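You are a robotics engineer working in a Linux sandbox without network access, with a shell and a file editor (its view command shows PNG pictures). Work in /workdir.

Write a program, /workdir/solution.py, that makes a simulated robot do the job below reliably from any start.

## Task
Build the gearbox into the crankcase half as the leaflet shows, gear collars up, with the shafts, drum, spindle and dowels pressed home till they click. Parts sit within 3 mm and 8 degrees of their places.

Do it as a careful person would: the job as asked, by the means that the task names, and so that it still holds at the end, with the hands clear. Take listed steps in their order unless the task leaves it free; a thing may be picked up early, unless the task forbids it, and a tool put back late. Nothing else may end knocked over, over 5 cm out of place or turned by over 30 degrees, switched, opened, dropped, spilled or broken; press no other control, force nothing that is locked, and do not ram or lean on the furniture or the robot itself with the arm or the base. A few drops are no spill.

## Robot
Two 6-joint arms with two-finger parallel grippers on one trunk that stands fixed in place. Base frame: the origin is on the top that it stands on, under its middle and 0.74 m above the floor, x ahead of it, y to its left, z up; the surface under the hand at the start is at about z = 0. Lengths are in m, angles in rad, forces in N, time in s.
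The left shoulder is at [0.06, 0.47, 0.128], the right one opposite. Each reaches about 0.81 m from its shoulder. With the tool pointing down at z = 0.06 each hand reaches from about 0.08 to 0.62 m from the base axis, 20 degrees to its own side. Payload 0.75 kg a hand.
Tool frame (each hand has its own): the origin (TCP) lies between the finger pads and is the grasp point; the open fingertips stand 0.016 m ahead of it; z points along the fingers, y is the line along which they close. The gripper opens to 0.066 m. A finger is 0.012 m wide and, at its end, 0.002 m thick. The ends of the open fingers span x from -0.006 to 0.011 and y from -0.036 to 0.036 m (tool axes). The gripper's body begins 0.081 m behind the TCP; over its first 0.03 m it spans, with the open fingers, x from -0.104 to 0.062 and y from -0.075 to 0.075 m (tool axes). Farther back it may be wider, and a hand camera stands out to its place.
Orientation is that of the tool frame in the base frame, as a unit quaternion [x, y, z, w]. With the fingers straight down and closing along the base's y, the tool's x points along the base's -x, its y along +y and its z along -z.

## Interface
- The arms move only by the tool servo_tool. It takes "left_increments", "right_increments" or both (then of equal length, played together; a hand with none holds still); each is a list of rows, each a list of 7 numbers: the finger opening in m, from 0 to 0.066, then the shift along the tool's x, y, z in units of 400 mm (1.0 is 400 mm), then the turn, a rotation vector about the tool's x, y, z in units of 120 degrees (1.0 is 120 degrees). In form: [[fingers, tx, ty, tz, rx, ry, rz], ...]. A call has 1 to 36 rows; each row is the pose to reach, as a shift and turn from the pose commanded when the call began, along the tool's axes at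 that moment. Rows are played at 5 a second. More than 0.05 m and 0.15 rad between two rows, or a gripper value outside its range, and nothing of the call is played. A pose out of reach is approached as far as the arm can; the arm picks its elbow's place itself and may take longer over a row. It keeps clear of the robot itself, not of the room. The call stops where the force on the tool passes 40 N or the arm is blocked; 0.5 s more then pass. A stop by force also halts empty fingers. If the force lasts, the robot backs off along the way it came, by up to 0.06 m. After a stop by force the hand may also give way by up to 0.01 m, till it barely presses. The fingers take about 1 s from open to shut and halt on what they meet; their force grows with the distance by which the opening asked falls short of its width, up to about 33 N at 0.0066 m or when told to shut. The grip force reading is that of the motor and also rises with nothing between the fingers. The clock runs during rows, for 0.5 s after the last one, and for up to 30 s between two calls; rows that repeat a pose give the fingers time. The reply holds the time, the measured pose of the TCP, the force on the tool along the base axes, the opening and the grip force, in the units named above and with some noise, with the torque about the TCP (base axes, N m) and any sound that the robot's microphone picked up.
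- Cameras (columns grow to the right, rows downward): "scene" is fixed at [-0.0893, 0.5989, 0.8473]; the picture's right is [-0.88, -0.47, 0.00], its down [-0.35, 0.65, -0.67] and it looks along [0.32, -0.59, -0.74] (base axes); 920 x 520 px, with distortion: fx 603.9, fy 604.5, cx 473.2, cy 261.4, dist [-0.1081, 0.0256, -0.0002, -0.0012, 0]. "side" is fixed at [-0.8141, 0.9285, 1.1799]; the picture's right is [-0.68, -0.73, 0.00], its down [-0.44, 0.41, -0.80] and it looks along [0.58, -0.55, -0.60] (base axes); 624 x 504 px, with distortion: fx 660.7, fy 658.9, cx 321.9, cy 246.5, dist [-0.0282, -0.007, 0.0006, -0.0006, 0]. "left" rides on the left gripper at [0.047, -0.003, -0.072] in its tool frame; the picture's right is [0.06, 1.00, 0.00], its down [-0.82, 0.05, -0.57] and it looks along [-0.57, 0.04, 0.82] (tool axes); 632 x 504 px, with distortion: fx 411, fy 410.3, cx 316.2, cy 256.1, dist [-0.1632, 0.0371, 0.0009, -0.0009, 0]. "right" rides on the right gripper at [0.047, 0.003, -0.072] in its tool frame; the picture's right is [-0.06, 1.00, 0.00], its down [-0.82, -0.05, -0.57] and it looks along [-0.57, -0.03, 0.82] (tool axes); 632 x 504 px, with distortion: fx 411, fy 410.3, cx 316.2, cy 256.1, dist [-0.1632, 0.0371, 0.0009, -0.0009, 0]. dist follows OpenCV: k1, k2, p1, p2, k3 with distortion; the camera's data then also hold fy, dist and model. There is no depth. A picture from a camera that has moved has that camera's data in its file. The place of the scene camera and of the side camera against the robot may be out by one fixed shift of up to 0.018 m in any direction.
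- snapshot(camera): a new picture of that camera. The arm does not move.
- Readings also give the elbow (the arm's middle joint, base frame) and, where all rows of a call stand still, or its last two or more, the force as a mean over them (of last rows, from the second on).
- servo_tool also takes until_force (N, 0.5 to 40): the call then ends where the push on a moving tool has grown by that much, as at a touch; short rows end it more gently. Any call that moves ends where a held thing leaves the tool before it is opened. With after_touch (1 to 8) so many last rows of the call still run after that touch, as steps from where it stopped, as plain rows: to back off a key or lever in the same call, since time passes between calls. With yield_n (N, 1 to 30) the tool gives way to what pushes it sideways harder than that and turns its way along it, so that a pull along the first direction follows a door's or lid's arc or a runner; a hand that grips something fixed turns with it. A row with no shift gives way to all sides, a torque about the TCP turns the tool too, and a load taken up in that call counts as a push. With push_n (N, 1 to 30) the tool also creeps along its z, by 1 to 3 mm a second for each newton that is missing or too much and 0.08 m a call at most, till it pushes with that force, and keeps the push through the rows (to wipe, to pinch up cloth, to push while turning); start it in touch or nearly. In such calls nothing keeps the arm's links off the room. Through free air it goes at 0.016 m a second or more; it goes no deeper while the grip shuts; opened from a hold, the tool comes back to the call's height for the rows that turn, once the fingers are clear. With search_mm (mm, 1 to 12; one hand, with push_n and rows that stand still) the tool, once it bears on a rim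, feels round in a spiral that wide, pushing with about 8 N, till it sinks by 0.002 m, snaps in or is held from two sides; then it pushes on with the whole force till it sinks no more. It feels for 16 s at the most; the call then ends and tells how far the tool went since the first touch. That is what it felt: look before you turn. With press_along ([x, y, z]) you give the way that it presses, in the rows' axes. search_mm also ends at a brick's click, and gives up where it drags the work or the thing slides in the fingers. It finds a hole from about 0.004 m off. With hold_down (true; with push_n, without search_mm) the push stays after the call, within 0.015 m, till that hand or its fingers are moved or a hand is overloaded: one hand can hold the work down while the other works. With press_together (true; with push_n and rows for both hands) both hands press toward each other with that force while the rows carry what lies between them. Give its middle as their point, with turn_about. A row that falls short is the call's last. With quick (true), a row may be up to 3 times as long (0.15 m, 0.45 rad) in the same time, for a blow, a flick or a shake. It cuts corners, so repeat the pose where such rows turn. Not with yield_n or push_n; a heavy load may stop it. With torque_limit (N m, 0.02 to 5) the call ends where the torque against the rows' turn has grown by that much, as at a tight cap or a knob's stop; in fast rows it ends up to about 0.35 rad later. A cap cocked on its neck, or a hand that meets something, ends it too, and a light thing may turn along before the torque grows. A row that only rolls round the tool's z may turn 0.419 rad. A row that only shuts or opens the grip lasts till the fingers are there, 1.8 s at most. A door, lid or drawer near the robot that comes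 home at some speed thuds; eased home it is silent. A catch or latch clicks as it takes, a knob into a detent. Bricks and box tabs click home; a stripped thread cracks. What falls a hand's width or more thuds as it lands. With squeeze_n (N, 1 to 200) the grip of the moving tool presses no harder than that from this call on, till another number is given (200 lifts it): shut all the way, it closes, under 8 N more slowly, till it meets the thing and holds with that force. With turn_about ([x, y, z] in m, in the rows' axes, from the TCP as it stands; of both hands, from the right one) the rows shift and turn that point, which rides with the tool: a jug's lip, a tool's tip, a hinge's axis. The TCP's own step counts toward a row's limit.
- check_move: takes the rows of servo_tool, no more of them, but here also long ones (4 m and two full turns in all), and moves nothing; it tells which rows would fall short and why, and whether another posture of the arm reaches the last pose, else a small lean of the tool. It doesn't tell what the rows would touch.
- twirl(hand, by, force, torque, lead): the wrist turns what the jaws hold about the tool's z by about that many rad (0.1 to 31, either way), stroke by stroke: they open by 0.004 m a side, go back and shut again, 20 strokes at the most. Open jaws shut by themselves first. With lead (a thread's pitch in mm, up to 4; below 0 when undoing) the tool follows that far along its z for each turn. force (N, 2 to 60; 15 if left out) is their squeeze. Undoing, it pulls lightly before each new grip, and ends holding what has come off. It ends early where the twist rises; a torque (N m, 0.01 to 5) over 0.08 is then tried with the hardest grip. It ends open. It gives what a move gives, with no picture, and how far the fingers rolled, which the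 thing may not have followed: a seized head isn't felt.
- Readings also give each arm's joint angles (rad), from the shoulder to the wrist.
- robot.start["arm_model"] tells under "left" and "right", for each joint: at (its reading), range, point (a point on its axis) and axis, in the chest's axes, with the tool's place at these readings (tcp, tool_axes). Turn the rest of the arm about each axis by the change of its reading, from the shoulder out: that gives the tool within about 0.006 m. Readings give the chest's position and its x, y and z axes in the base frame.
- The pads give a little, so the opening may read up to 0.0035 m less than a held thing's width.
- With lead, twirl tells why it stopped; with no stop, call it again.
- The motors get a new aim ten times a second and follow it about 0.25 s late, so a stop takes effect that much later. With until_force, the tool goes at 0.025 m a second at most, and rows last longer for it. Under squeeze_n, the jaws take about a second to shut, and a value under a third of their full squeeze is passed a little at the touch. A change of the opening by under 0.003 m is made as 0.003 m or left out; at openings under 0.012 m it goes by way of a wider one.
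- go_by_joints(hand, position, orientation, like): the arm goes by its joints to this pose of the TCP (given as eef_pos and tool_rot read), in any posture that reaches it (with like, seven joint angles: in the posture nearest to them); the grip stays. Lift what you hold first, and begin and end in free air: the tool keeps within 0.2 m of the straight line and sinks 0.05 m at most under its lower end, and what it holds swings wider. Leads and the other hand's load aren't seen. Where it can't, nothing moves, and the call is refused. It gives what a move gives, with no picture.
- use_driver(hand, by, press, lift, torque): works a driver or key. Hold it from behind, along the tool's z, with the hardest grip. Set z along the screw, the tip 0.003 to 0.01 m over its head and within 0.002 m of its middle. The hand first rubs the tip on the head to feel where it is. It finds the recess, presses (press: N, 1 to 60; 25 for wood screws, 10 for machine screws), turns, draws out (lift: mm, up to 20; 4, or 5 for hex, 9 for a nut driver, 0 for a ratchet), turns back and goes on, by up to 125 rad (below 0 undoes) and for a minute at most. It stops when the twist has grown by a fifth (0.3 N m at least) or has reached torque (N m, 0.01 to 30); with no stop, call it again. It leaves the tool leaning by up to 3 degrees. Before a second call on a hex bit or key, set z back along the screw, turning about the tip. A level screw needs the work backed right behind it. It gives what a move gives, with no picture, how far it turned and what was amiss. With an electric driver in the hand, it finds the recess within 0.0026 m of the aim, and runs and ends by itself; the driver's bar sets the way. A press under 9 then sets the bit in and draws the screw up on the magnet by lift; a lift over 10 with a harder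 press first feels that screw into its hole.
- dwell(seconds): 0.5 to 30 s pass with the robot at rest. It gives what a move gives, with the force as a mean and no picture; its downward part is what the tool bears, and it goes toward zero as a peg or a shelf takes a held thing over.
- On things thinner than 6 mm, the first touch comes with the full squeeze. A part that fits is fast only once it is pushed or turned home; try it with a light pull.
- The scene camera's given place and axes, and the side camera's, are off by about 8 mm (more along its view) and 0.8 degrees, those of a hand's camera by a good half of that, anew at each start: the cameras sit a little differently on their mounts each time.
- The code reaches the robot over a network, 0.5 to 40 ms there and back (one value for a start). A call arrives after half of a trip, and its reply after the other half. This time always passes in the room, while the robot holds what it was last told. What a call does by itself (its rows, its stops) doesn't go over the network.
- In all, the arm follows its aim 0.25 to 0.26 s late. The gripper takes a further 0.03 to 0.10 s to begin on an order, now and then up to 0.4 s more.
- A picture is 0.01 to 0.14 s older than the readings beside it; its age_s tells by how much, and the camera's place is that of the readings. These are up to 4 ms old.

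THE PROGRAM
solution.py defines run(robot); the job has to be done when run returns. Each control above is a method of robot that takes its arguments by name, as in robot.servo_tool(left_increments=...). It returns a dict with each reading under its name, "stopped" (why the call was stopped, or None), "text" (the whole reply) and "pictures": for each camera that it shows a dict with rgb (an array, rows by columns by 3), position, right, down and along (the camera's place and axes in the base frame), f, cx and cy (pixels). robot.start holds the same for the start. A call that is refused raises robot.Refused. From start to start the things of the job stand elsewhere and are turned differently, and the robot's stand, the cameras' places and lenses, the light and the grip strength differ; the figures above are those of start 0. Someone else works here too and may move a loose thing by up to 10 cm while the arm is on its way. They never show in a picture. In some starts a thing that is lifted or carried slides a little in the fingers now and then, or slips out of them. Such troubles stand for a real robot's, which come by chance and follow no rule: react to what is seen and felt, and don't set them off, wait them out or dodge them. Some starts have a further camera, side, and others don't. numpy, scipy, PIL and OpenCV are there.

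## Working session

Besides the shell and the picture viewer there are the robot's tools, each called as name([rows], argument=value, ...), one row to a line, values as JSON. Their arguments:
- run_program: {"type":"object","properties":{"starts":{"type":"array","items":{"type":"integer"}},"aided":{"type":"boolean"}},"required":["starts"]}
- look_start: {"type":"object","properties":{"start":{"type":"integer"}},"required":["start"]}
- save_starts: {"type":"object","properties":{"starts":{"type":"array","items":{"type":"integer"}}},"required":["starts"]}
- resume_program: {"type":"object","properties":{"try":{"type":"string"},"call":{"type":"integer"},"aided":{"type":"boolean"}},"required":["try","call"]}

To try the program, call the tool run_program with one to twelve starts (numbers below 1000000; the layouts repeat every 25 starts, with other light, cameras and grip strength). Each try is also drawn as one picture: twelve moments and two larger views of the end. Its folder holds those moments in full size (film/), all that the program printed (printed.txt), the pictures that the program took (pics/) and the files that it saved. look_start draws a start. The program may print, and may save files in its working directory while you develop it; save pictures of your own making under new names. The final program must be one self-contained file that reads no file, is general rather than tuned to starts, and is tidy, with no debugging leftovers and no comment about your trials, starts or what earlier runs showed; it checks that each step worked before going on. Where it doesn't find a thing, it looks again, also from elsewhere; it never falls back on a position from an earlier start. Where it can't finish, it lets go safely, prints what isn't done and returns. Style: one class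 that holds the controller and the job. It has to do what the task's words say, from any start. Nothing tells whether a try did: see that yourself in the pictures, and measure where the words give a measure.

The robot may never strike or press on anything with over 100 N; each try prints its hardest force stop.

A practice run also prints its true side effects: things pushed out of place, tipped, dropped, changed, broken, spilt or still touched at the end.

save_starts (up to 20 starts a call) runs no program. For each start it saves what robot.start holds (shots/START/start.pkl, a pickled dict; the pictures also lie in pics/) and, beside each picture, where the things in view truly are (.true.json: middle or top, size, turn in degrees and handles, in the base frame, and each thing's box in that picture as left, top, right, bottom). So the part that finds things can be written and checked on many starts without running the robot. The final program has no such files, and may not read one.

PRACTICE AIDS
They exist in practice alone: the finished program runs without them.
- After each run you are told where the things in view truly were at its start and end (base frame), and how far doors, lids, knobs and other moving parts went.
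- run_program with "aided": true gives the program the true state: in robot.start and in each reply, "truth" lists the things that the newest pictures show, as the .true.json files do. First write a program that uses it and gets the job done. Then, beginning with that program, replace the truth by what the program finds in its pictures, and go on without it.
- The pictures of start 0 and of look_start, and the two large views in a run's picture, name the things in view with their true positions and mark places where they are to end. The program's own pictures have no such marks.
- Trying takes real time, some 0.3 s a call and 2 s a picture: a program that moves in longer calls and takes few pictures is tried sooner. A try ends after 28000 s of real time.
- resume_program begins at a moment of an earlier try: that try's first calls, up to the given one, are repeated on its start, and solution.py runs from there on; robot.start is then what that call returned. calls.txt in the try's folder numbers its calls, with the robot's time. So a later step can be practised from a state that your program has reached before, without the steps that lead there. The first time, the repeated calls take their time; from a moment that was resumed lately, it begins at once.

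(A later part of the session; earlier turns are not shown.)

```bash
cd /workdir && sed -n 520,1000p gearbox.py
```

```text
        edge_field(view)
        blue, red = (view.channels[name] - np.median(view.channels[name][view.hidden]) for name in ("blue", "red"))
        glare = view.channels["light"] > np.log(222)
        bench = ((blue > 0.16) & ~view.hidden & ~glare).astype(np.float32)
        level = (cv2.blur(blue * bench, (121, 121)) + 0.02 * 0.28) / (cv2.blur(bench, (121, 121)) + 0.02)
        view.tints = np.select([view.hidden, glare, blue > level - 0.13, red > 0.66, blue > -0.3, red > -0.34 * blue],
                               [UNSEEN, STEEL, BENCH, RED, STEEL, BROWN], YELLOW).astype(np.uint8)
    return view.tints


def tints_at(view, points):
    pixels = project(view, points).astype(np.float32)
    return cv2.remap(tints(view), pixels[..., 0], pixels[..., 1], cv2.INTER_NEAREST)


def chart(views, heights):
    """For each cell of the grid at these heights, the share of each colour in what the views show of it."""
    points, votes = GRID + Z * np.asarray(heights)[..., None], np.zeros((6, *GRID.shape[:2]), np.float32)
    for view in views:
        lines = view.camera[:3, 3] - points
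        steepness = lines[..., 2] / np.linalg.norm(lines, axis=-1)
        votes += (tints_at(view, points) == np.arange(6)[:, None, None]) * (steepness > 0.45) * steepness ** 4
    return votes / np.maximum(votes[BENCH:].sum(0), 1e-9)


def patches(mask, width):
    """The cells of each connected patch that is at least so wide, as points."""
    size = int(width / CELL)
    kernel = cv2.getStructuringElement(cv2.MORPH_ELLIPSE, (size, size))
    count, labels = cv2.connectedComponents(cv2.morphologyEx(mask.astype(np.uint8), cv2.MORPH_OPEN, kernel))
    return [GRID[labels == label] for label in range(1, count)]


def widened(mask, margin):
    size = 2 * int(margin / CELL) + 1
    return cv2.dilate(np.uint8(mask), cv2.getStructuringElement(cv2.MORPH_ELLIPSE, (size, size))) > 0


def cells_near(point, radius):
    return np.hypot(GRID[..., 0] - point[0], GRID[..., 1] - point[1]) < radius


def cells_of(points):
    """The rows and the columns of the grid under these points."""
    return tuple(np.clip(((points - GRID[0, 0])[..., axis] / CELL).round().astype(np.int32), 0, GRID.shape[axis] - 1) for axis in (0, 1))


def relief(things):
    """How high these things reach over each cell of the grid, by what they cover low down."""
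    hulls, heights = [], np.zeros(GRID.shape[:2], np.float32)
    for thing in things:
        for solid in thing.solids:
            rim = outline(solid, 8)[0]
            hulls.append(carry(thing.pose, np.r_[rim + Z * solid[6], rim + Z * min(solid[7], solid[6] + 110)]))
    for hull in sorted(hulls, key=lambda points: points[:, 2].max()):
        cv2.fillConvexPoly(heights, cv2.convexHull(np.c_[cells_of(hull)[::-1]]), hull[:, 2].max())
    return heights


def settled(shape, pose, ground):
    """The pose in which a part comes to rest on the ground's relief, propped up where that is uneven."""
    middle, slopes = carry(pose, shape.middle), np.array(list(product(np.arange(-0.48, 0.5, 0.04), repeat=2)))
    points = carry(pose, shape.skin)
    gaps = points[:, 2] - ground[cells_of(points)]
    drops = (gaps + slopes @ (points - middle)[:, :2].T).min(1)
    best = np.argmax(drops - 2 * np.linalg.norm(slopes, axis=1))
    return shift(*middle - Z * drops[best]) @ turn(np.cross(np.r_[slopes[best], 0], Z)) @ shift(*-middle) @ pose


def bounding_box(points):
    """The middle of the smallest rectangle round the points, the angle of its long side, and its sides."""
    centre, sides, angle = cv2.minAreaRect(points[:, :2].astype(np.float32))
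    return np.r_[centre, 0], (angle + 90 * (sides[0] < sides[1])) * DEG, max(sides) + CELL, min(sides) + CELL


def best_views(views, centre, radius, count=2):
    """The views that show a place most fully, most closely and against the barest ground."""
    around = (np.asarray(centre) + outline(disc(radius, 0, 0), radius / 6)[0])[None]

    def merit(view):
        colours, line = tints_at(view, around), view.camera[:3, 3] - centre
        clear = np.mean((colours == BENCH) | (colours == RED))
        return np.mean(colours != UNSEEN) ** 5 * (0.2 + clear) * line[2] ** 3 / (line @ line) ** 2

    ranked = sorted(((merit(view), index) for index, view in enumerate(views)), reverse=True)[:count]
    return [views[index] for value, index in ranked if value >= 0.5 * ranked[0][0]]


def match_silhouette(view, shape, pose, reach):
    """Slides a part over the bench to where its silhouette fits a picture best; gives the fit, to 1, and the pose."""
    scale = view.focal[0] / np.linalg.norm(view.camera[:3, 3] - pose[:3, 3])
    band, reach = int(3 * scale) + 1, int(reach * scale) + 1
    hulls = [project(view, carry(pose, points)) for points in shape.corners]
    corner = np.floor(np.concatenate(hulls).min(0)).astype(int) - band
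    size = np.minimum(np.ceil(np.concatenate(hulls).max(0)).astype(int) + band - corner, 700)
    inside = np.zeros(size[::-1], np.uint8)
    for hull in hulls:
        cv2.fillConvexPoly(inside, cv2.convexHull((hull - corner).round().astype(np.int32)), 1)
    kernel = cv2.getStructuringElement(cv2.MORPH_ELLIPSE, (2 * band + 1, 2 * band + 1))
    core, outside = cv2.erode(inside, kernel), cv2.dilate(inside, kernel) - inside
    lining = inside - core + 0.25 * core
    colours = cv2.warpAffine(tints(view), np.c_[np.eye(2), reach - corner], tuple(size + 2 * reach), flags=cv2.INTER_NEAREST)
    own = cv2.morphologyEx(np.uint8(colours == shape.colour), cv2.MORPH_CLOSE, kernel) > 0
    bare = ((colours == BENCH) | (colours == RED)) & ~own
    scores = (cv2.matchTemplate((own + 0.4 * (colours > RED) * ~own).astype(np.float32), np.float32(lining / lining.sum()), cv2.TM_CCORR)
              + cv2.matchTemplate((bare + 0.5 * ~bare * ~own).astype(np.float32), np.float32(outside / outside.sum()), cv2.TM_CCORR) - 1)
    _, score, _, spot = cv2.minMaxLoc(scores)
    centre = carry(pose, shape.middle)
    moved = onto_level(view, project(view, centre) + spot - reach, centre[2])[0]
    return score, shift(*(moved - centre)) @ pose


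def teeth_fit(views, shape, pose):
    """How toothed a gear's face looks at this model's radius, against the radius where it looks most so."""
    radii, angles, ripple = np.arange(10, 33, 0.25), np.linspace(0, 2 * np.pi, 360), 0
    points = carry(pose, radii[:, None, None] * np.c_[np.cos(angles), np.sin(angles), 0 * angles] + Z * 10)
    for view in views:
        light = sample(view.channels["light"], project(view, points))
        ripple = ripple + np.median(abs(light[:, 3:] - light[:, :-3]), axis=1)
    ripple = np.convolve(ripple, np.ones(9), "same")
    return np.interp(shape.radius + 0.2, radii, ripple) / ripple.max()


def end_for_end(shape, pose):
    return pose @ shift(z=shape.height) @ turn(X * np.pi)


def drum_by_grooves(views, pose):
    """The drum's pose, turned end for end if its grooves say so: the foot's half has two wide plain bands."""
    heights, evidence = np.arange(15, 65.1, 0.5), 0.0
    plain = 1.0 * ((heights < 19.5) | (abs(heights - 35.5) < 3))
    for view in views:
        eye = carry(inverse(pose), view.camera[:3, 3])
        angles = np.arctan2(eye[1], eye[0]) + np.linspace(-0.9, 0.9, 25)
        points = 15 * np.c_[np.cos(angles), np.sin(angles), 0 * angles][:, None] + heights[:, None] * Z
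        evidence += sample(view.channels["light"], project(view, carry(pose, points))).mean(0) @ (plain - plain[::-1])
    return pose if evidence > 0 else end_for_end(MODELS["shift drum"], pose)


def levelled(shape, pose):
    """A part set flat on the bench with its middle over the origin, turned as little as may be from its pose."""
    axis, upright = pose[:3, 2], abs(pose[2, 2]) > 0.7
    normal = np.cross(axis, Z * np.sign(axis[2]) if upright else unit(axis * [1, 1, 0]))
    rest = turn(unit(normal) * np.arcsin(np.linalg.norm(normal))) @ shift(*-pose[:3, 3]) @ pose
    centre = carry(rest, shape.middle)
    return shift(-centre[0], -centre[1], -carry(rest, np.concatenate(shape.corners))[:, 2].min()) @ rest


def look_alikes(shape, pose):
    """The poses of a lying part that have much the same silhouette."""
    about_middle = shift(*shape.middle) @ turn(Y * 90 * DEG) @ shift(*-shape.middle)
    return [pose] + {"shaft": [end_for_end(shape, pose)], "strainer": [pose @ about_middle]}.get(shape.kind, [])


def resting_poses(shape):
    """The ways in which a part can lie on the bench with its middle over the origin."""
    spins = [turn(Z * angle) for angle in np.arange(0, 180 if shape.kind in ("dowel", "drum") else 360, 15) * DEG]
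    if shape.kind in ("gear", "washer", "fork"):
        return [spin @ shift(-shape.middle[0]) for spin in spins[:None if shape.kind == "fork" else 1]]
    side = shift(z=shape.radius or 2.5) @ turn(Y * 90 * DEG) @ turn(Z * 90 * DEG) @ shift(z=-shape.height / 2)
    return [spin @ side for spin in spins]


# ---------------------------------------------------------------- the case

CASE_CIRCLES = (
    (0, 0, 40, 12.85, "red", -1), (0, 0, 40, 9.2, "red", 1), (0, -40, 40, 12.85, "red", -1), (0, -40, 40, 9.2, "red", 1),
    (6, 72, 38.3, 21.4, "red", -1), (6, 72, 38.3, 15.5, "red", 1), (0, 0, 40, 19.2, "light", -1),
    (0, -40, 40, 19.2, "light", -1), (6, 72, 38.3, 33.3, "light", -1), (-23.7, -77.9, 40, 12.1, "light", -1),
    (63, -20, 40, 12.1, "light", -1), (-50, 72, 55, 9.8, "light", -1), (52, -94, 55, 9.8, "light", -1))
CASE_RINGS = [*(ring for x, y, z, radius, _, _ in CASE_CIRCLES for ring in rings((radius, z), centre=(x, y))),
              *(ring for place in (MAIN, COUNTER, SPINDLE, DRUM) for ring in rings((6.2, 39.8), centre=place)),
              *(ring for place in DOWELS for ring in rings((4.8, 54.6), centre=place)), *rings((5, 106.4), centre=RAIL)]
PLATE = np.array([[-80.0, -135.0], [110.0, -135.0], [110.0, 130.0], [-80.0, 130.0]])
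PLATE_TOP = 8.0


def case_edges(eye):
    """Edge samples of the case for an eye in its frame: points, outward normals, channels, signs."""
    angles = np.linspace(0, 2 * np.pi, 48, endpoint=False)
    spokes = np.c_[np.cos(angles), np.sin(angles), 0 * angles]
    groups = [(np.array([x, y, z]) + radius * spokes, spokes, channel, sign)
              for x, y, z, radius, channel, sign in CASE_CIRCLES]
    for start, end in zip(PLATE, np.roll(PLATE, -1, 0)):
        outward = unit(np.array([end[1] - start[1], start[0] - end[0], 0]))
        height = 0.0 if (eye[:2] - start) @ outward[:2] > 0 else PLATE_TOP
        groups.append((np.linspace([*start, height], [*end, height], 32)[1:-1], np.tile(outward, (30, 1)), "red", -1))
    return (np.concatenate([group[0] for group in groups]), np.concatenate([group[1] for group in groups]),
            np.concatenate([[group[2]] * len(group[0]) for group in groups]),
            np.concatenate([[group[3]] * len(group[0]) for group in groups]))


def find_seals(view):
    """A rough pose of the case from the red seals of its two small bearings, or None."""
    contours, nesting = cv2.findContours((view.channels["red"] > 0.45).astype(np.uint8),
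                                         cv2.RETR_CCOMP, cv2.CHAIN_APPROX_NONE)
    seals = []
    for hole, links in zip(contours, nesting[0] if contours else ()):
        if links[3] < 0 or len(hole) < 24 or not 0.25 < cv2.contourArea(hole) / cv2.contourArea(contours[links[3]]) < 0.75:
            continue
        rim = onto_level(view, contours[links[3]][:, 0], 40)[:, :2]
        centre = np.linalg.lstsq(np.c_[2 * rim, np.ones(len(rim))], (rim ** 2).sum(1), rcond=None)[0][:2]
        radii = np.linalg.norm(rim - centre, axis=1)
        if 9 < radii.mean() < 17 and radii.std() < 0.1 * radii.mean() and centre[0] < 520:
            seals.append(centre)
    if len(seals) != 2:
        return None
    counter, main = sorted(seals, key=lambda centre: centre[1])
    step = main - counter
    if not 30 < np.linalg.norm(step) < 50:
        return None
    eye = view.camera[:3, 3]
    origin = eye + (np.r_[main, 40] - eye) * 40 / np.linalg.norm(step)
    return shift(*origin) @ turn(Z * np.arctan2(-step[0], step[1])) @ shift(z=-40)


def fit_case(view, pose):
    """Fits the case's edges from a rough pose; gives the pose and its covariance, or None."""
    for reach, count in ((4, 192), (8, 288), (8, None), (6, None), (4, None), (3, None), (2, None), (2, None)):
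        points, normals, channels, signs = (item[:count] for item in case_edges(carry(inverse(pose), view.camera[:3, 3])))
        pixels = project(view, carry(pose, points))
        along = unit(project(view, carry(pose, points + 0.1 * np.cross(Z, normals))) - pixels)
        across = np.c_[along[:, 1], -along[:, 0]]
        across *= np.sign(((project(view, carry(pose, points + 0.1 * normals)) - pixels) * across).sum(1))[:, None]
        steps = np.arange(-reach - 1, reach + 1.1, 0.5)
        lines = pixels[:, None] + steps[:, None] * across[:, None]
        profile = np.where((channels == "red")[:, None], sample(view.channels["red"], lines) / 2,
                           sample(view.channels["light"], lines))
        slope = (profile[:, 2:] - profile[:, :-2]) * signs[:, None]
        best = np.clip(slope.argmax(1), 1, slope.shape[1] - 2)
        before, peak, after = (slope[np.arange(len(best)), best + k] for k in (-1, 0, 1))
        offset = steps[1:-1][best] + 0.25 * (before - after) / np.minimum(before - 2 * peak + after, -1e-9)
        good = ((peak > 0.04) & (peak >= before) & (peak >= after) & (pixels > 3).all(1)
                & (pixels < np.array(view.rgb.shape[1::-1]) - 4).all(1))
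        found = (pixels + offset[:, None] * across)[good]

        def misfit(twist):
            moved = project(view, carry(pose @ motion(twist * [1, 1, 1, .01, .01, .01]), points[good]))
            return np.r_[((moved - found) * across[good]).sum(1), 0.05 * twist]

        fit = least_squares(misfit, np.zeros(6), loss="cauchy", f_scale=max(0.3, reach / 6), max_nfev=12)
        pose = pose @ motion(fit.x * [1, 1, 1, .01, .01, .01])
    close = abs(fit.fun) < 0.5
    if close.sum() < 300 or np.median(abs(fit.fun)) > 0.42:
        return None
    jacobian = fit.jac[close] / [1, 1, 1, .01, .01, .01]
    return pose, np.linalg.inv(jacobian.T @ jacobian)


def likeliest_offset(misses, sight):
    """Where an opening most likely lies from its estimate, after touches that missed it.

    The estimate is least sure along the camera's line of sight.
    """
    steps = np.arange(-4, 4.1, 0.25)
    offsets = np.stack(np.meshgrid(steps, steps, [0.0], indexing="ij"), -1)[:, :, 0]
    spread = 0.7 ** 2 * np.eye(2) + 1.2 ** 2 * np.outer(sight[:2], sight[:2])
    belief = (1 + (offsets[..., :2] @ np.linalg.inv(spread) * offsets[..., :2]).sum(-1) / 5) ** -3.5
    for miss in misses:
        belief *= 1 - 0.8 * np.exp(-((offsets - miss)[..., :2] ** 2).sum(-1) / (2 * 0.65 ** 2))
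    belief = cv2.GaussianBlur(belief, (0, 0), 2)
    return offsets[np.unravel_index(belief.argmax(), belief.shape)]


class GearboxBuilder:
    """The controller of both arms, and the job."""

    def __init__(self, robot):
        self.robot = robot
        self.reading = dict(robot.start)
        self.offsets = {hand: np.zeros(6) for hand in SIDE}
        self.mount = {hand: CAMERA_MOUNT[hand].copy() for hand in SIDE}
        self.seatings = {hand: [] for hand in SIDE}
        self.lead = {hand: np.zeros(6) for hand in SIDE}
        self.opening = {hand: min(66.0, self.width(hand)) for hand in SIDE}
        self.case = None
        self.sightings = []
        self.fixtures = [Record(pose=np.eye(4), solids=ROBOT)]
        self.parts = [Record(name=stage.name, model=MODELS[stage.name], solids=MODELS[stage.name].solids,
                             stage=stage, pose=None, find=None, built=False, fallen=False, ends_known=False) for stage in STAGES]
        self.racks, self.finds, self.held = {}, [], None
        self.mistakes, self.mishaps, self.least_score = [], [], 0.85
        self.ground = np.zeros(GRID.shape[:2], np.float32)
        self.filled = self.unchecked = np.zeros(GRID.shape[:2], bool)
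        self.clutter, self.last_seen = [], np.array([300.0, 0.0, 0.0])

    # ------------------------------------------------------------ readings

    def width(self, hand):
        return 1000 * self.reading[hand + "_width"]

    def joints(self, hand):
        """The motors' angles, sharpened by the finer reading of the tool's position."""
        joints = np.delete(np.array(self.reading[hand + "_joint angles"], float), 2)
        tool, points, axes = arm_chain(hand, joints)
        jacobian = np.cross(axes, tool[:3, 3] - points).T
        miss = 1000 * np.array(self.reading[hand + "_eef_pos"]) - tool[:3, 3]
        return joints + jacobian.T @ np.linalg.solve(jacobian @ jacobian.T + 1e3 * np.eye(3), miss)

    def true_tool(self, hand, joints, offsets=None):
        offsets = self.offsets[hand] if offsets is None else offsets
        return arm_chain(hand, joints + offsets)[0]

    def tool(self, hand):
        return self.true_tool(hand, self.joints(hand))

    def joints_for(self, hand, pose):
        return arm_joints(hand, pose) - self.offsets[hand]

    def look(self, hand):
        """A picture from a hand's camera. Its given place tells the joints' angles, once its given mount is known."""
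        picture, given = self.robot.snapshot(camera=hand)["pictures"][hand], np.eye(4)
        u, _, vt = np.linalg.svd(np.c_[picture["right"], picture["down"], picture["along"]])
        given[:3, :3], given[:3, 3] = u @ vt, 1000 * np.asarray(picture["position"])
        self.seatings[hand].append(twist_of(inverse(arm_chain(hand, self.joints(hand))[0] @ CAMERA_MOUNT[hand]) @ given))
        joints = arm_joints(hand, given @ inverse(CAMERA_MOUNT[hand] @ motion(np.median(self.seatings[hand], axis=0))))
        tool = self.true_tool(hand, joints)
        return Record(hand=hand, joints=joints, tool=tool, camera=tool @ self.mount[hand], rgb=picture["rgb"],
                      width=self.width(hand), channels=colour_channels(picture["rgb"]),
                      focal=np.array([picture["f"], picture["fy"]]), distortion=np.asarray(picture["dist"], float),
                      centre=np.array([picture["cx"], picture["cy"]]) - 0.5)

    # ------------------------------------------------------------ moving

    def command(self, hand):
        """The joint angles that the motors aim at."""
        joints = self.joints(hand)
        return joints - sag_and_play(hand, joints)[0] + self.lead[hand]

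    def send(self, hand, poses, way, hold=1, touching=False):
        """Sends poses for the motors to aim at; `way` is the direction in which each joint is to end its move."""
        start, aims = self.joints(hand), [arm_chain(hand, self.command(hand))[0]]
        for pose in poses:
            step = twist_of(inverse(aims[-1]) @ pose)
            count = int(max(np.linalg.norm(step[:3]) / 46, np.linalg.norm(step[3:]) / 0.14)) + 1
            aims += [aims[-1] @ motion(share * step) for share in np.arange(1, count + 1) / count]
        for first in range(0, len(aims) - 1, 33):
            twists = [twist_of(inverse(aims[first]) @ aim) for aim in aims[first + 1:first + 34]]
            rows = [[self.opening[hand] / 1000, *(twist[:3] / 400).tolist(), *(twist[3:] / (120 * DEG)).tolist()] for twist in twists]
            self.reading = self.robot.servo_tool(**{hand + "_increments": rows + rows[-1:] * hold})
            if self.reading["stopped"]:
                break
        end = self.joints(hand)
        sag, play = sag_and_play(hand, end)
        lead = (arm_joints(hand, aims[-1]) - end + sag + np.pi) % (2 * np.pi) - np.pi
        if self.reading["stopped"]:
            lead = np.zeros(6)
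        elif not touching:
            lead = np.where((abs(end - start) > 2e-3) & (way != 0), way * play, np.clip(lead, -play, play))
        self.lead[hand] = lead
        if self.held and self.width(self.held.hand) < 1.5:
            raise InterruptedError(f"the {self.held.name} has slipped")
        return self.reading["stopped"]

    def play(self, hand, path, push=0.0, **options):
        """Sends a joint path, leading each joint by its sag, its friction and the push asked for."""
        last, way, poses = self.joints(hand), np.zeros(6), []
        for joints in path:
            moving = abs(joints - last) > 5e-4
            way, last = np.where(moving, np.sign(joints - last), way), np.where(moving, joints, last)
            sag, play = sag_and_play(hand, joints)
            poses.append(arm_chain(hand, joints - sag + way * play + push)[0])
        return self.send(hand, poses, way, **options)

    def slide(self, hand, point, places, speed=2.5, **options):
        """Brings a point of the tool through places nearby by shifts alone, which the arm follows best."""
        joints, lead, way, poses = self.joints(hand), self.lead[hand], np.zeros(6), []
        aim, corners = arm_chain(hand, self.command(hand))[0], np.vstack([carry(self.tool(hand), point), places])
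        for target in np.concatenate([np.linspace(start, end, min(int(np.linalg.norm(end - start) / speed) + 2, 30))[1:]
                                      for start, end in zip(corners, corners[1:])]):
            sag, play = sag_and_play(hand, joints)
            for _ in range(25):
                lead = (arm_joints(hand, aim) + sag - joints + np.pi) % (2 * np.pi) - np.pi
                step = lead - np.clip(lead, -play, play)
                miss = target - carry(self.true_tool(hand, joints + step), point)
                if np.linalg.norm(miss) < 0.1:
                    break
                aim = shift(*0.8 * miss) @ aim
            joints, way = joints + step, np.sign(step)
            poses.append(aim)
        return self.send(hand, poses, way, **options)

    def lean_on(self, hand, point, force):
        """Presses straight down with a point of the tool, from where it stands; gives the place that it gets to."""
        joints = self.joints(hand)
        tool, points, axes = arm_chain(hand, joints + self.offsets[hand])
        strain = np.cross(axes, carry(tool, point) - points) @ -Z * force / 1000 / JOINT_STIFFNESS
        sag, play = sag_and_play(hand, joints)
        rest = joints - sag + play * (JOINT_PLAY_BY_LOAD > 0) * (force > 0)
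        self.send(hand, [arm_chain(hand, rest + share * strain)[0] for share in (0.5, 0.8, 1)], np.zeros(6),
                  hold=4 * (force > 0), touching=True)
        return carry(self.tool(hand), point)

    def lower(self, hand, point, bottom, force):
        """Lowers a point of the tool toward a height, leaning on it where it is held up; gives the height reached."""
        height = carry(self.tool(hand), point)[2]
        while height > bottom + 1:
            before, step = height, min(height - bottom, 8)
            self.glide(hand, shift(z=-step) @ self.tool(hand), 3, touching=True)
            height = carry(self.tool(hand), point)[2]
            if height > max(before - step / 2, bottom + 1):
                height = self.lean_on(hand, point, force)[2]
            if height > before - 1:
                break
        return height

    def follow(self, hand, corners, speed=30.0, **options):
        """Moves through the joint angles given, easing in and out; gives the reason for a stop."""
        corners = np.array([self.joints(hand), *corners])
        dense = np.concatenate([np.linspace(a, b, 6, endpoint=False) for a, b in zip(corners, corners[1:])] + [corners[-1:]])
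        poses = [arm_chain(hand, joints)[0] for joints in dense]
        twists = np.array([twist_of(inverse(a) @ b) for a, b in zip(poses, poses[1:])])
        cost = np.maximum(np.linalg.norm(twists[:, :3], axis=1) / speed, np.linalg.norm(twists[:, 3:], axis=1) / 0.11)
        progress = np.r_[0, np.cumsum(cost + 1e-9)]
        count = int(np.ceil(progress[-1] + 2 * min(progress[-1], 1.0)))
        pace = np.minimum(np.minimum(np.arange(1, count + 1), np.arange(count, 0, -1)), 3)
        marks = np.cumsum(pace) / pace.sum() * progress[-1]
        path = np.array([np.interp(marks, progress, angles) for angles in dense.T]).T
        for piece in np.array_split(path, -(-count // 31)):
            stopped = self.play(hand, piece, **options)
            if stopped:
                return stopped
        return None

    def straight(self, hand, pose, start=None):
        """Joint angles along the straight line to a pose."""
        start = self.tool(hand) if start is None else start
        twist = twist_of(inverse(start) @ pose)
        count = int(max(np.linalg.norm(twist[:3]) / 20, np.linalg.norm(twist[3:]) / 0.15)) + 1
        return [self.joints_for(hand, start @ motion(twist * (k + 1) / count)) for k in range(count)]

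    def close_in(self, hand, point, place, tolerance=0.55, leeway=2.5):
        """Comes down on a place in ever shorter steps, until the point of the tool stands over it."""
        for _ in range(8):
            miss = carry(self.tool(hand), point) - place
            if np.hypot(miss[0], miss[1]) < tolerance and abs(miss[2]) < leeway:
                break
            stopped = self.slide(hand, point, place + Z * max(0.0, 0.5 * miss[2] - 0.5), 5)
            if stopped:
                return stopped
        return None

    def touch_down(self, hand, point, place):
        """Sets a point of the tool down on a place; gives where it stood just before it touched."""
        self.close_in(hand, point, place + Z * 3.5, 0.7, 2.0)
        above = carry(self.tool(hand), point)
        self.slide(hand, point, place - Z, 1.2, touching=True)
        return above

    def set_fingers(self, hand, opening):
        rows = 2 + int(abs(opening - self.width(hand)) / 13)
        self.opening[hand] = opening
        self.reading = self.robot.servo_tool(**{hand + "_increments": [[opening / 1000, 0, 0, 0, 0, 0, 0]] * rows})

    # ------------------------------------------------------------ calibration

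    def viewpoint(self, hand, target, distance, attitude, above=0.25):
        """The tool pose from which the target shows `above` the picture's middle, clear of the fingers."""
        camera = attitude @ self.mount[hand]
        line = unit(camera[:3, 2] - above * camera[:3, 1])
        return shift(*(np.asarray(target) - distance * line - camera[:3, 3])) @ attitude

    def sight_case(self, view):
        rough = find_seals(view)
        fitted = None if rough is None else fit_case(view, rough)
        if fitted is not None:
            covariance = fitted[1] + np.diag([0.1, 0.1, 0.1, 4e-4, 4e-4, 4e-4]) ** 2
            self.sightings.append(Record(hand=view.hand, joints=view.joints, seen=inverse(view.camera) @ fitted[0],
                                         weight=np.linalg.cholesky(np.linalg.inv(covariance)).T))
        return fitted is not None

    def calibrate(self):
        """Looks at the case from several sides with each hand, then solves for the arms' errors."""
        target, views = np.array([350.0, -55.0, 40.0]), []
        for hand in ("right", "left"):
            self.park(OTHER[hand])
            for roll, lean, distance in ((0, 15, 270), (-50, 15, 230), (-100, 25, 220), (0, 35, 250),
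                                         (50, 15, 230), (100, 25, 220), (170, 25, 230), (0, 5, 200)):
                bearing = np.arctan2(*(target - SHOULDER[hand])[1::-1])
                attitude = turn(Z * bearing) @ turn(-Y * lean * DEG) @ pointing_down(roll * DEG)
                pose = within_reach(hand, self.viewpoint(hand, target, distance, attitude))
```

```bash
cd /workdir && sed -n 1000,1400p gearbox.py
```

```text
                pose = within_reach(hand, self.viewpoint(hand, target, distance, attitude))
                self.follow(hand, [self.joints_for(hand, pose)])
                views.append(self.look(hand))
                if self.sight_case(views[-1]) and len(self.sightings) == 1:
                    target = carry(views[-1].camera @ self.sightings[0].seen, [10, -10, 40])
        self.solve_calibration()
        for view in views:
            view.tool = self.true_tool(view.hand, view.joints)
            view.camera = view.tool @ self.mount[view.hand]
        return views

    def solve_calibration(self):
        """Finds the joint offsets, the camera mounts and the case's pose that explain all sightings."""
        spread = np.r_[np.full(6, 0.03), np.full(3, 4.0), np.full(3, 0.005)]
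        spread = np.r_[spread, spread, 100.0, 100.0, 0.3, 0.3]

        def unpack(values):
            values = values * spread
            arms = {hand: (values[k:k + 6], CAMERA_MOUNT[hand] @ motion(values[k + 6:k + 12]))
                    for hand, k in zip(SIDE, (0, 12))}
            return arms, shift(350 + values[24], values[25], values[26]) @ turn(Z * values[27])

        def misfit(values):
            arms, case = unpack(values)
            errors = [s.weight @ twist_of(inverse(self.true_tool(s.hand, s.joints, arms[s.hand][0])
                                                  @ arms[s.hand][1] @ s.seen) @ case) for s in self.sightings]
            return np.concatenate([*errors, values])

        fit = least_squares(misfit, least_squares(misfit, np.zeros(28), max_nfev=6).x, loss="soft_l1", f_scale=2, max_nfev=15)
        arms, self.case = unpack(fit.x)
        for hand, (offsets, mount) in arms.items():
            self.offsets[hand], self.mount[hand] = offsets, mount
        return fit

    # ------------------------------------------------------------ planning

    def gaps(self, points, leave_out=None):
        """The distance from the points to the table and to each thing near them."""
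        gaps = [points[:, 2].min()]
        low, high = points.min(0), points.max(0)
        for thing in (*self.fixtures, *self.racks.values(), *self.clutter, *self.parts):
            if thing is leave_out or thing is self.held or thing.pose is None:
                continue
            solids = np.asarray(thing.solids)
            centres = carry(thing.pose, np.c_[solids[:, :2], solids[:, 6:].mean(1)])
            extents = np.linalg.norm(np.c_[solids[:, 3:5] + solids[:, 5:6], (solids[:, 7] - solids[:, 6]) / 2], axis=1)
            near = np.linalg.norm(np.clip(centres, low, high) - centres, axis=1) < extents + 20
            if near.any():
                close = (abs(points - centres[near].mean(0)) < np.ptp(centres[near], axis=0) + extents[near].max() + 20).all(1)
                if close.any():
                    gaps.append(distances(solids[near], carry(inverse(thing.pose), points[close])).min())
        return np.array(gaps)

    def stance_cost(self, hand, pose, openings, rise, part=None):
        """How awkward it is to bring the hand straight down to a pose from `rise` above; inf if it can't."""
        joints, raised = self.joints_for(hand, pose), self.joints_for(hand, shift(z=rise) @ pose)
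        margin = min(joint_margin(joints), joint_margin(raised))
        if margin < 0.04 or abs(joints - raised).max() > 1.0:
            return np.inf
        points = carry(pose, hand_skin(*openings))
        floor = points[-len(HAND_BODY):, 2].min()
        if floor < 2 or points[:, 2].min() < 0.5:
            return np.inf
        gaps = np.r_[floor, self.gaps(points, part)[1:]]
        if gaps.min() < 0.4:
            return np.inf
        stretch, fold, lean = 0.9 / (joints[2] - 0.2), max(0.0, joints[2] - 2.5), np.arccos(min(1.0, -pose[2, 2]))
        return ((4.3 / gaps) ** 2).sum() + 0.15 / margin + stretch ** 3 + 40 * fold + 1.5 * lean ** 2 + 0.1 * joints[3] ** 2

    def picks(self, part, pose, tight=False):
        """The holds on a part at a pose that the arms can reach.

        Tight ones come down off its middle or askew, and leave it to the closing fingers to line it up.
        """
        shape, origin, axis, skews, rolls = part.model, pose[:3, 3], pose[:3, 2], (0,), (0,)
        headings, leans = np.arange(0, 360, 10) * DEG, np.arange(-50, 51, 10) * DEG
        if abs(axis[2]) < 0.7:
            lengthwise, leans = np.arctan2(axis[1], axis[0]) + np.array([0, np.pi]), np.arange(-70, 71, 10 if tight else 5) * DEG
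            spans = {"drum": [(52, -5, 9, 30, lengthwise), (40, -4, 9, 30, lengthwise), (40, 7.5, 15, 56, lengthwise + np.pi / 2)],
                     "dowel": [(21, -3.7, 3.7, 10, lengthwise), (12, -3.7, 3.7, 24, lengthwise + np.pi / 2)],
                     "strainer": [(27, -1.9, 2.5, 36, lengthwise)], "shaft": [(shape.height - 22, -5, 5, 15, lengthwise)]}
            skews = (0, -14, 14, -28, 28) if tight else skews
            rolls = (0, -13, 13, -26, 26) if shape.kind == "drum" or tight and shape.radius else rolls
        else:
            square = np.arctan2(pose[1, 0], pose[0, 0]) + np.array([0, np.pi])
            leans = leans[leans > 15 * DEG] if shape.kind == "shaft" else leans
            raised = origin[2] > np.median(self.ground[cells_near(origin, 13)]) + 2.5
            spans = {"gear": [(5, -3.5, 5, 2 * shape.radius, headings)], "fork": [(11, -5.5, 5, 16, headings)],
                     "washer": [(1, -3.5, 3.5, 26, headings) if raised else (1, -0.4, 1, 26, headings)],
                     "shaft": [(shape.height - 44, -9, 9, 15, headings)], "drum": [(58, -8, 8, 30, headings)],
                     "dowel": [(20, -5, 4, 10, headings)], "strainer": [(29, -5, 5, 5, square), (29, -5, 5, 36, square + np.pi / 2)]}
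        picks = []
        for along, low, high, width, headings in spans[shape.kind]:
            x, y, z = centre = origin + along * axis
            lowest = max(z + low, np.median(self.ground[cells_near(centre, width / 2)]) + 0.7)
            for heading, lean in product(headings, leans):
                grip = inverse(pose) @ pinch_pose(x, y, lowest, max(z + high, lowest + 1), pointing_down(heading, lean))
                offsets = [3.5 * turn(Z * (heading + k * np.pi / 2))[:3, 0] for k in range(4 * tight)]
                for skew, roll, offset in product(skews, rolls, [np.zeros(3), *offsets]):
                    held = shift(*centre) @ turn(Z * skew * DEG) @ shift(*-centre) @ pose @ turn(Z * roll * DEG)
                    stance, risk = shift(*offset) @ held @ grip, abs(skew) / 4 + 2 * offset.any()
                    picks += [Record(hand=hand, pose=held, grip=grip, stance=stance, risk=risk, width=width,
                                     opening=min(66, width + 12 + abs(skew) / 3), sink=1.5 * (low > -2))
                              for hand in SIDE if joint_margin(self.joints_for(hand, stance)) > 0.04]
        return picks

    def pick_cost(self, part, pick):
        mishaps = sum(hand == pick.hand and np.linalg.norm(twist_of(inverse(pose) @ pick.stance) * [1, 1, 1, 70, 70, 70]) < 30
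                      for hand, pose in self.mishaps)
        return (self.stance_cost(pick.hand, pick.stance, (pick.width, pick.opening), 40, part) + pick.risk
                + 20 * pick.stance[2, 1] ** 2 + 12 * mishaps)

    def holds(self, part, pose, tight=False):
        """The holds on a part at a pose, which may be either way round if its two ends look alike."""
        alike = part.model.kind == "dowel" and not part.ends_known or part.model.kind == "strainer" and pose[2, 2] < 0.7
        return [pick for way in [pose, end_for_end(part.model, pose)][:1 + alike] for pick in self.picks(part, way, tight)]

    def view_cost(self, part, camera, pose):
        """How poorly a camera sees the foot of a part at this pose: too flat, end-on, at the picture's edge or hidden."""
        steepness, (_, down, ahead) = unit(carry(inverse(pose), camera[:3, 3]))[2], carry(inverse(camera), pose[:3, 3])
        hidden = self.gaps(np.linspace(pose[:3, 3], camera[:3, 3], 12)[2:], part).min() < 2
        return (25 * max(0.0, 0.6 - steepness) + 150 * max(0.0, steepness - 0.95) * (part.model.kind == "drum")
                + 50 * max(0.0, np.arctan2(-down, ahead) - 0.47) + 6 * hidden)

    def release_cost(self, part, pick, goal, pose):
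        """How awkward it is to bring a part that is held like this to a pose."""
        tool = pose @ pick.grip
        key = pick.hand, *np.round(tool[:3].ravel() * np.tile([20, 20, 20, 0.5], 3)).astype(int)
        if key not in goal.known:
            openings = pick.width, min(66, pick.width + 7)
            goal.known[key] = self.stance_cost(pick.hand, tool, openings, goal.above - pose[2, 3], part)
        if goal.entry is None or goal.known[key] == np.inf:
            return goal.known[key]
        hovering = shift(z=goal.entry + 15 - pose[2, 3]) @ pose
        return goal.known[key] + self.view_cost(part, hovering @ pick.grip @ self.mount[pick.hand], hovering)

    def best_release(self, part, pick, goal):
        """The cheapest pose in which to let go of a part that is held like this, after its cost."""
        best = np.inf, None
        for drop in goal.drops:
            penalty = 0.5 * (drop - goal.drops[0])
            for spin in np.arange(goal.spins * (best[0] > penalty + 2)) * 2 * np.pi / goal.spins:
                pose = shift(z=drop) @ goal.pose @ turn(Z * spin)
                best = min(best, (self.release_cost(part, pick, goal, pose) + penalty, pose), key=lambda option: option[0])
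        return best

    def plan(self, part, picks, goal):
        """The cheapest of these holds by which to take a part and bring it straight down to its goal."""
        best = Record(cost=np.inf)
        for pick in picks:
            key = pick.hand, *np.round(pick.grip[:3].ravel(), 2)
            if key not in goal.known:
                goal.known[key] = self.best_release(part, pick, goal)[0]
            pick.cost, pick.goal = goal.known[key], goal
            if pick.cost < best.cost:
                pick.cost += self.pick_cost(part, pick)
                best = min(best, pick, key=lambda option: option.cost)
        return best

    def free_places(self, near):
        """Places on the bench with room round them that both hands reach, the nearest first."""
        things = [*self.fixtures, *self.racks.values(), *(part for part in self.parts if part.pose is not None and part.pose is not near)]
        room = cv2.distanceTransform(np.uint8(WORK_AREA & (relief(things + self.clutter) == 0)), cv2.DIST_L2, 3)[::20, ::20] * CELL
        places = GRID[::20, ::20]
        cost = np.linalg.norm(places - near[:3, 3], axis=-1) / 4 + np.linalg.norm(places - [220, 0, 0], axis=-1) / 2 - 2 * np.minimum(room, 90)
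        return places[room > 45][np.argsort(cost[room > 45])]

    def plan_relay(self, part, picks, goal):
        """The cheapest way to lay a part down elsewhere so that it can be taken to its goal from there."""
        best, rest = Record(cost=np.inf), np.eye(4) if part.model.kind == "strainer" else levelled(part.model, part.pose)
        picks = [(self.pick_cost(part, pick), pick) for pick in picks if (rest @ pick.grip)[2, 2] < -0.6]
        picks = sorted((option for option in picks if option[0] < np.inf), key=lambda option: option[0])[:10]
        for place in self.free_places(part.pose)[:30:2] if picks else ():
            for angle in np.arange(0, 360, 20) * DEG:
                stop = Record(pose=shift(*place) @ turn(Z * angle) @ rest, drops=(0.5,), spins=1, entry=None, above=50, known={})
                cost, pick = min(((cost + self.best_release(part, pick, stop)[0], pick) for cost, pick in picks), key=lambda option: option[0])
                if cost < best.cost - 3:
                    cost += self.plan(part, self.holds(part, stop.pose), goal).cost
                if cost < best.cost - 3:
                    best = Record(**{**vars(pick), "cost": cost, "goal": stop})
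            if best.cost < picks[0][0] + 11:
                break
        return best

    def plan_turn_over(self, part, goal):
        """The cheapest way to draw a dowel that is in head first, and lay it so that it can go in the other way round."""
        shape, best = part.model, Record(cost=np.inf)
        hole, swap = Record(**{**vars(goal), "drops": (1, 3, 5), "known": {}}), end_for_end(shape, np.eye(4))
        for place in self.free_places(part.pose)[:30:2]:
            for angle in np.arange(0, 360, 30) * DEG:
                rest = shift(*place) @ turn(Z * angle) @ resting_poses(shape)[0]
                out = self.plan(part, self.holds(part, rest @ swap), hole)
                cost = out.cost + (self.plan(part, self.holds(part, rest), goal).cost if out.cost < best.cost else 0)
                if cost < best.cost:
                    raised = self.best_release(part, out, hole)[1]
                    pose, stance = shift(z=hole.pose[2, 3] - raised[2, 3]) @ raised @ swap, raised @ out.grip
                    best = Record(**{**vars(out), "cost": cost, "pose": pose, "stance": stance, "grip": inverse(pose) @ stance,
                                     "goal": Record(pose=rest, entry=None)})
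            if best.cost < 26:
                break
        return best

    def plan_stage(self, part):
        stage = part.stage
        goal = Record(pose=self.case @ stage.seat, drops=stage.drops, spins={"fork": 1, "strainer": 2}.get(part.model.kind, 36),
                      entry=stage.entry, above=max(stage.entry + 8, 112), known={})
        if part.pose[2, 2] < -0.7:
            return self.plan_turn_over(part, goal)
        picks = self.holds(part, part.pose)
        if not any(self.pick_cost(part, pick) < 22 for pick in picks):
            picks = self.holds(part, part.pose, tight=True)
        direct = self.plan(part, picks, goal)
        if direct.cost > 15 and part.pose[2, 3] < 30 and (part.pose[2, 2] < 0.7 or part.model.kind in ("gear", "fork")):
            relay = self.plan_relay(part, picks, goal)
            if relay.cost + 8 < direct.cost:
                return relay
        return direct

    def lifted(self, hand, joints, height):
        """Joint angles near these with the tool at a height: straight above if the arm can, else swung up by one joint."""
        pose, hinge = self.true_tool(hand, joints), 2 if joints[2] > 1.3 else 1
        above = self.joints_for(hand, within_reach(hand, shift(z=height - pose[2, 3]) @ pose))
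        if joint_margin(above) > 0 and abs(above - joints).max() < 0.8:
            return above
        for _ in range(3):
            pose, points, axes = arm_chain(hand, joints + self.offsets[hand])
            lever = max(150.0, np.cross(pose[:3, 3] - points[hinge], axes[hinge])[2])
            joints = joints - np.eye(6)[hinge] * max(0.0, height - pose[2, 3]) / lever
        return joints

    def route(self, hand, goal, extra_height):
        """Joint angles up from where the hand is, across at the lowest safe height, and down to the goal."""
        start, points, routes = self.tool(hand), hand_skin(self.width(hand))[::2], []
        if self.held is not None and self.held.hand == hand:
            points = np.r_[points, carry(inverse(self.held.grip), self.held.model.skin)]
        lowest = max(start[2, 3], goal[2, 3]) + extra_height
        for height in np.arange(lowest, max(345, lowest + 1), 20):
            up, down = [self.joints(hand)], [self.joints_for(hand, goal)]
            for path, end in ((up, start), (down, goal)):
                for z in np.arange(height, end[2, 3] + 0.5, -20)[::-1]:
                    path.append(self.lifted(hand, path[-1], z))
            count = int(abs((down[-1] - up[-1]) * [40, 25, 20, 8, 12, 8]).max()) + 2
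            across = [self.lifted(hand, joints, height) for joints in np.linspace(up[-1], down[-1], count)]
            room = min(self.gaps(carry(self.true_tool(hand, joints), points)).min() for joints in across)
            routes.append((min(room, 14), -height, up[1:] + across[1:-1] + down[::-1]))
            if room >= 14:
                break
        return max(routes, key=lambda route: route[:2])[2]

    def travel(self, hand, goal):
        """Moves to a pose, and by a higher way if it is stopped; tells whether it got there."""
        return any(not self.follow(hand, self.route(hand, goal, extra), speed) for extra, speed in ((0, 30), (60, 12)))

    def park(self, hand):
        self.travel(hand, shift(280, -400 * SIDE[hand], 250) @ pointing_down(15 * DEG * SIDE[hand]))

    def glide(self, hand, pose, speed=8.0, **options):
        return self.follow(hand, self.straight(hand, pose), speed, **options)

    def make_way(self, hand):
        """Parks the other hand, unless it is parked."""
        if np.linalg.norm(self.tool(OTHER[hand])[:3, 3] - [280, 400 * SIDE[hand], 250]) > 25:
            self.park(OTHER[hand])

    # ------------------------------------------------------------ searching

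    def look_down(self, x, y, distance=310):
        """A picture of a place on the table, from as nearly overhead as a hand gets with ease."""
        options = []
        for hand in SIDE:
            now = self.joints(hand)
            for heading in np.arange(0, 360, 30) * DEG:
                for lean in np.array([-45, -32, -20, -8, 5, 18]) * DEG:
                    pose = self.viewpoint(hand, (x, y, 0), distance, pointing_down(heading, lean))
                    cost = ((lean + 20 * DEG) / 0.2) ** 2 + 0.4 * abs(self.joints_for(hand, pose) - now).sum()
                    options.append((cost + 0.01 * y * SIDE[hand], hand, pose))
        best = np.inf, None, None
        for cost, hand, pose in sorted(options, key=lambda option: option[0]):
            if cost < best[0]:
                best = min(best, (cost + self.stance_cost(hand, pose, (66,), 0), hand, pose), key=lambda option: option[0])
        if best[1] is None:
            return None
        _, hand, pose = best
        self.make_way(hand)
        self.opening[hand] = 66
        self.travel(hand, pose)
        return self.look(hand)

    def on_plate(self, points, margin=0.0):
        local = carry(inverse(self.case), points)[..., :2]
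        return ((local > PLATE[0] - margin) & (local < PLATE[2] + margin)).all(-1)

    def in_case(self, shape, pose):
        return distances(CASE[1:], carry(inverse(self.case) @ pose, shape.middle) * [1, 1, 0] + Z * 10) < 2

    def find_surroundings(self, shares):
        """Adds the case, the leaflet behind it and the walls at the bench's end to the fixtures."""
        bench = carry(inverse(self.case), GRID[shares[BENCH] > 0.6])
        back, right = np.percentile(bench[:, 0], 99.9), np.percentile(bench[:, 1], 0.1)
        self.fixtures += [Record(pose=self.case, solids=CASE),
                          Record(pose=self.case, solids=[block((back + 50, -900), (back + 50, 900), 100, 0, 900),
                                                         block((-900, right - 50), (900, right - 50), 100, 0, 900)])]
        ahead = carry(inverse(self.case), GRID)[..., 0] > PLATE[2, 0]
        sheet = carry(inverse(self.case), max(patches(ahead & (shares[BENCH] < 0.2) & shares[BENCH:].any(0), 60), key=len))
        front = np.median([sheet[abs(sheet[:, 1] - y) < CELL, 0].min() for y in np.percentile(sheet[:, 1], np.arange(5, 96, 5))])
        sides = np.sort(sheet[abs(sheet[:, 0] - front - 25) < 15, 1])[[0, -1]]
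        self.fixtures.append(Record(pose=self.case @ shift(front - 3, sides.mean()) @ turn(Y * 25 * DEG),
                                    solids=[block((0, 0), (250, 0), np.ptp(sides) + 8, 0, 320)]))

    def slot_fits(self, views, rack, pose):
        """For each slot of a rack at this pose: its part's name, how surely the part is in it, and the part's pose."""
        for name, slot in rack.slots:
            shape, place = MODELS[name], pose @ slot
            best = best_views(views, carry(place, shape.middle), 35)
            place, found = fit_part(best, shape, place, freedoms(place, pose, (1.5, 1.5, 0), (0, 0, 0)))
            fit = max(match_silhouette(view, shape, place, 1)[0] for view in best) if shape.colour == STEEL else 0.4
            yield name, (0.5 + found + fit) * (found > 0.28 and fit > 0.05), place

    def find_racks(self, views):
        """Finds the wooden racks that these views show whole; what was noted on a rack that has moved is given up."""
        shares = chart(views, RACK_TOP - 1)
        wood = cv2.morphologyEx(np.uint8((shares[BROWN] > 0.3) & (shares[BENCH] < 0.35)), cv2.MORPH_CLOSE, np.ones((7, 7)))
        cut_off = widened(~shares[BENCH:].any(0), 6)
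        for patch, (index, rack) in product(patches(wood, 22), enumerate(RACKS)):
            centre, angle, length, width = bounding_box(patch)
            if abs(length - rack.length) < 14 and abs(width - rack.width) < 12 and cut_off[cells_of(patch)].sum() < 12:
                board = [block((-rack.length / 2, 0), (rack.length / 2, 0), rack.width, 0, RACK_TOP)]
                shape = model("rack", BROWN, board, [rectangle(rack.length, rack.width, 0, RACK_TOP)])
                pose, before = shift(*centre) @ turn(Z * angle), self.racks.get(index)
                pose, _ = fit_part(best_views(views, centre, length / 2, 3), shape, pose, freedoms(pose, pose, (2, 2, 0), (0, 0, 1.5)))
                pose = max(pose, pose @ turn(Z * np.pi), key=lambda way: way[:3, 0] @ before.pose[:3, 0] if before
                           else sum(score for _, score, _ in self.slot_fits(views, rack, way)))
                if before and np.linalg.norm(twist_of(inverse(pose) @ before.pose) * [1, 1, 1, 80, 80, 80]) > 10:
                    self.finds = [find for find in self.finds if not relief([before])[cells_of(find.centre)]]
                self.racks[index] = Record(pose=pose, solids=board + rack.ribs)
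        self.ground = relief([Record(pose=self.case, solids=CASE[:1]), *self.racks.values()])

    def resting_freedom(self, shape, pose, reach):
        """How a resting part may differ from its pose; on uneven ground it may also be tilted."""
        points = carry(pose, shape.skin)
        under = np.array([self.ground[cells_of(points + 3 * way)] for way in (X, Y, -X, -Y)])
        propped = np.ptp(under) > 3 and (pose[2, 2] < 0.995 or shape.kind in ("gear", "fork"))
        return freedoms(pose, shift(*carry(pose, shape.middle)), (reach, reach, 3 * propped), (5 * propped, 5 * propped, 5))

    def identify(self, views, spot, names):
        """What may lie near a spot: for the likeliest of the parts named, a score and a pose."""
        views = best_views(views, spot, 36, 3)
        floor, guesses, readings = shift(*spot[:2], np.median(self.ground[cells_near(spot, 8)])), [], {}
        colours = tints_at(views[0], floor[:3, 3] + GRID[:16, :16] - GRID[8, 8])
        for name in names:
            shape = MODELS[name]
            if np.mean(colours == shape.colour) > 0.08:
                guesses.append((*max((match_silhouette(views[0], shape, floor @ pose, 45 if shape.kind == "shaft" else 20) for pose in resting_poses(shape)),
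                                     key=lambda match: match[0]), name))
        for fit, guess, name in sorted(guesses, key=lambda guess: -guess[0])[:3]:
            shape = MODELS[name]
            for pose in look_alikes(shape, guess) if fit > 0.25 else ():
                for reach in (10, 4):
                    centre = shift(*carry(pose, shape.middle) * [1, 1, 0])
                    fit, pose = match_silhouette(views[0], shape, settled(shape, centre @ levelled(shape, pose), self.ground), reach)
                open_views = [view for view in views if match_silhouette(view, shape, pose, 8)[0] > 0.75 * fit] or views
                pose, found = fit_part(open_views, shape, pose, self.resting_freedom(shape, pose, max(1.5, shape.height / 20)))
                score = found + np.mean([match_silhouette(view, shape, pose, 1)[0] for view in open_views])
                if shape.kind == "gear":
                    score += 0.7 * teeth_fit(open_views, shape, pose) - 0.55 if shape.colour == STEEL else 0.3
                if score > readings.get(name, (0,))[0] and (found > 0.25 or fit > 0.5) and not self.in_case(shape, pose):
                    readings[name] = score, drum_by_grooves(open_views, pose) if shape.kind == "drum" else pose
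        return readings

    def note(self, readings):
        """Keeps what may lie at a place, unless it is doubtful or something surer is noted there."""
        for name, centre in self.mistakes:
            if name in readings and np.linalg.norm(carry(readings[name][1], MODELS[name].middle) - centre) < 12:
                readings[name] = readings[name][0] - 0.45, readings[name][1]
        readings = {name: reading for name, reading in readings.items() if reading[0] > self.least_score}
        if not readings:
            return None
        name, (score, pose) = max(readings.items(), key=lambda item: item[1][0])
        find = Record(readings=readings, score=score, centre=carry(pose, MODELS[name].middle),
                      reach=min(np.ptp(MODELS[name].skin, axis=0)[:2].max(), 30))
        rivals = [other for other in self.finds if np.linalg.norm(other.centre - find.centre) < (other.reach + find.reach) / 2.3]
        if all(other.score < score for other in rivals):
            self.finds = [other for other in self.finds if not any(other is rival for rival in rivals)] + [find]
        return find

    def remember(self, part, pose):
        """Notes where a part is known to be."""
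        self.finds = [find for find in self.finds if find is not part.find]
        part.find, part.built = self.note({part.name: (9.0, pose)}), False
        self.share_out()

    def share_out(self):
        """Gives each part that isn't built in the find that suits it best, or none."""
        parts = [part for part in self.parts if not part.built and part is not self.held]
        scores = np.array([[find.readings.get(part.name, (0,))[0] + 0.001 * (find is part.find) for find in self.finds]
                           + [0.01] * len(parts) for part in parts])
        for part, column in zip(parts, linear_sum_assignment(scores, maximize=True)[1] if parts else ()):
            part.find = self.finds[column] if column < len(self.finds) else None
            part.pose = part.find.readings[part.name][1] if part.find else None
        known = [*self.fixtures, *self.racks.values(), *(part for part in self.parts if part.pose is not None)]
        strange = cv2.blur(np.float32(self.filled & ~widened(relief(known) > 0, 22)), (8, 8))[::8, ::8] > 0.4
```

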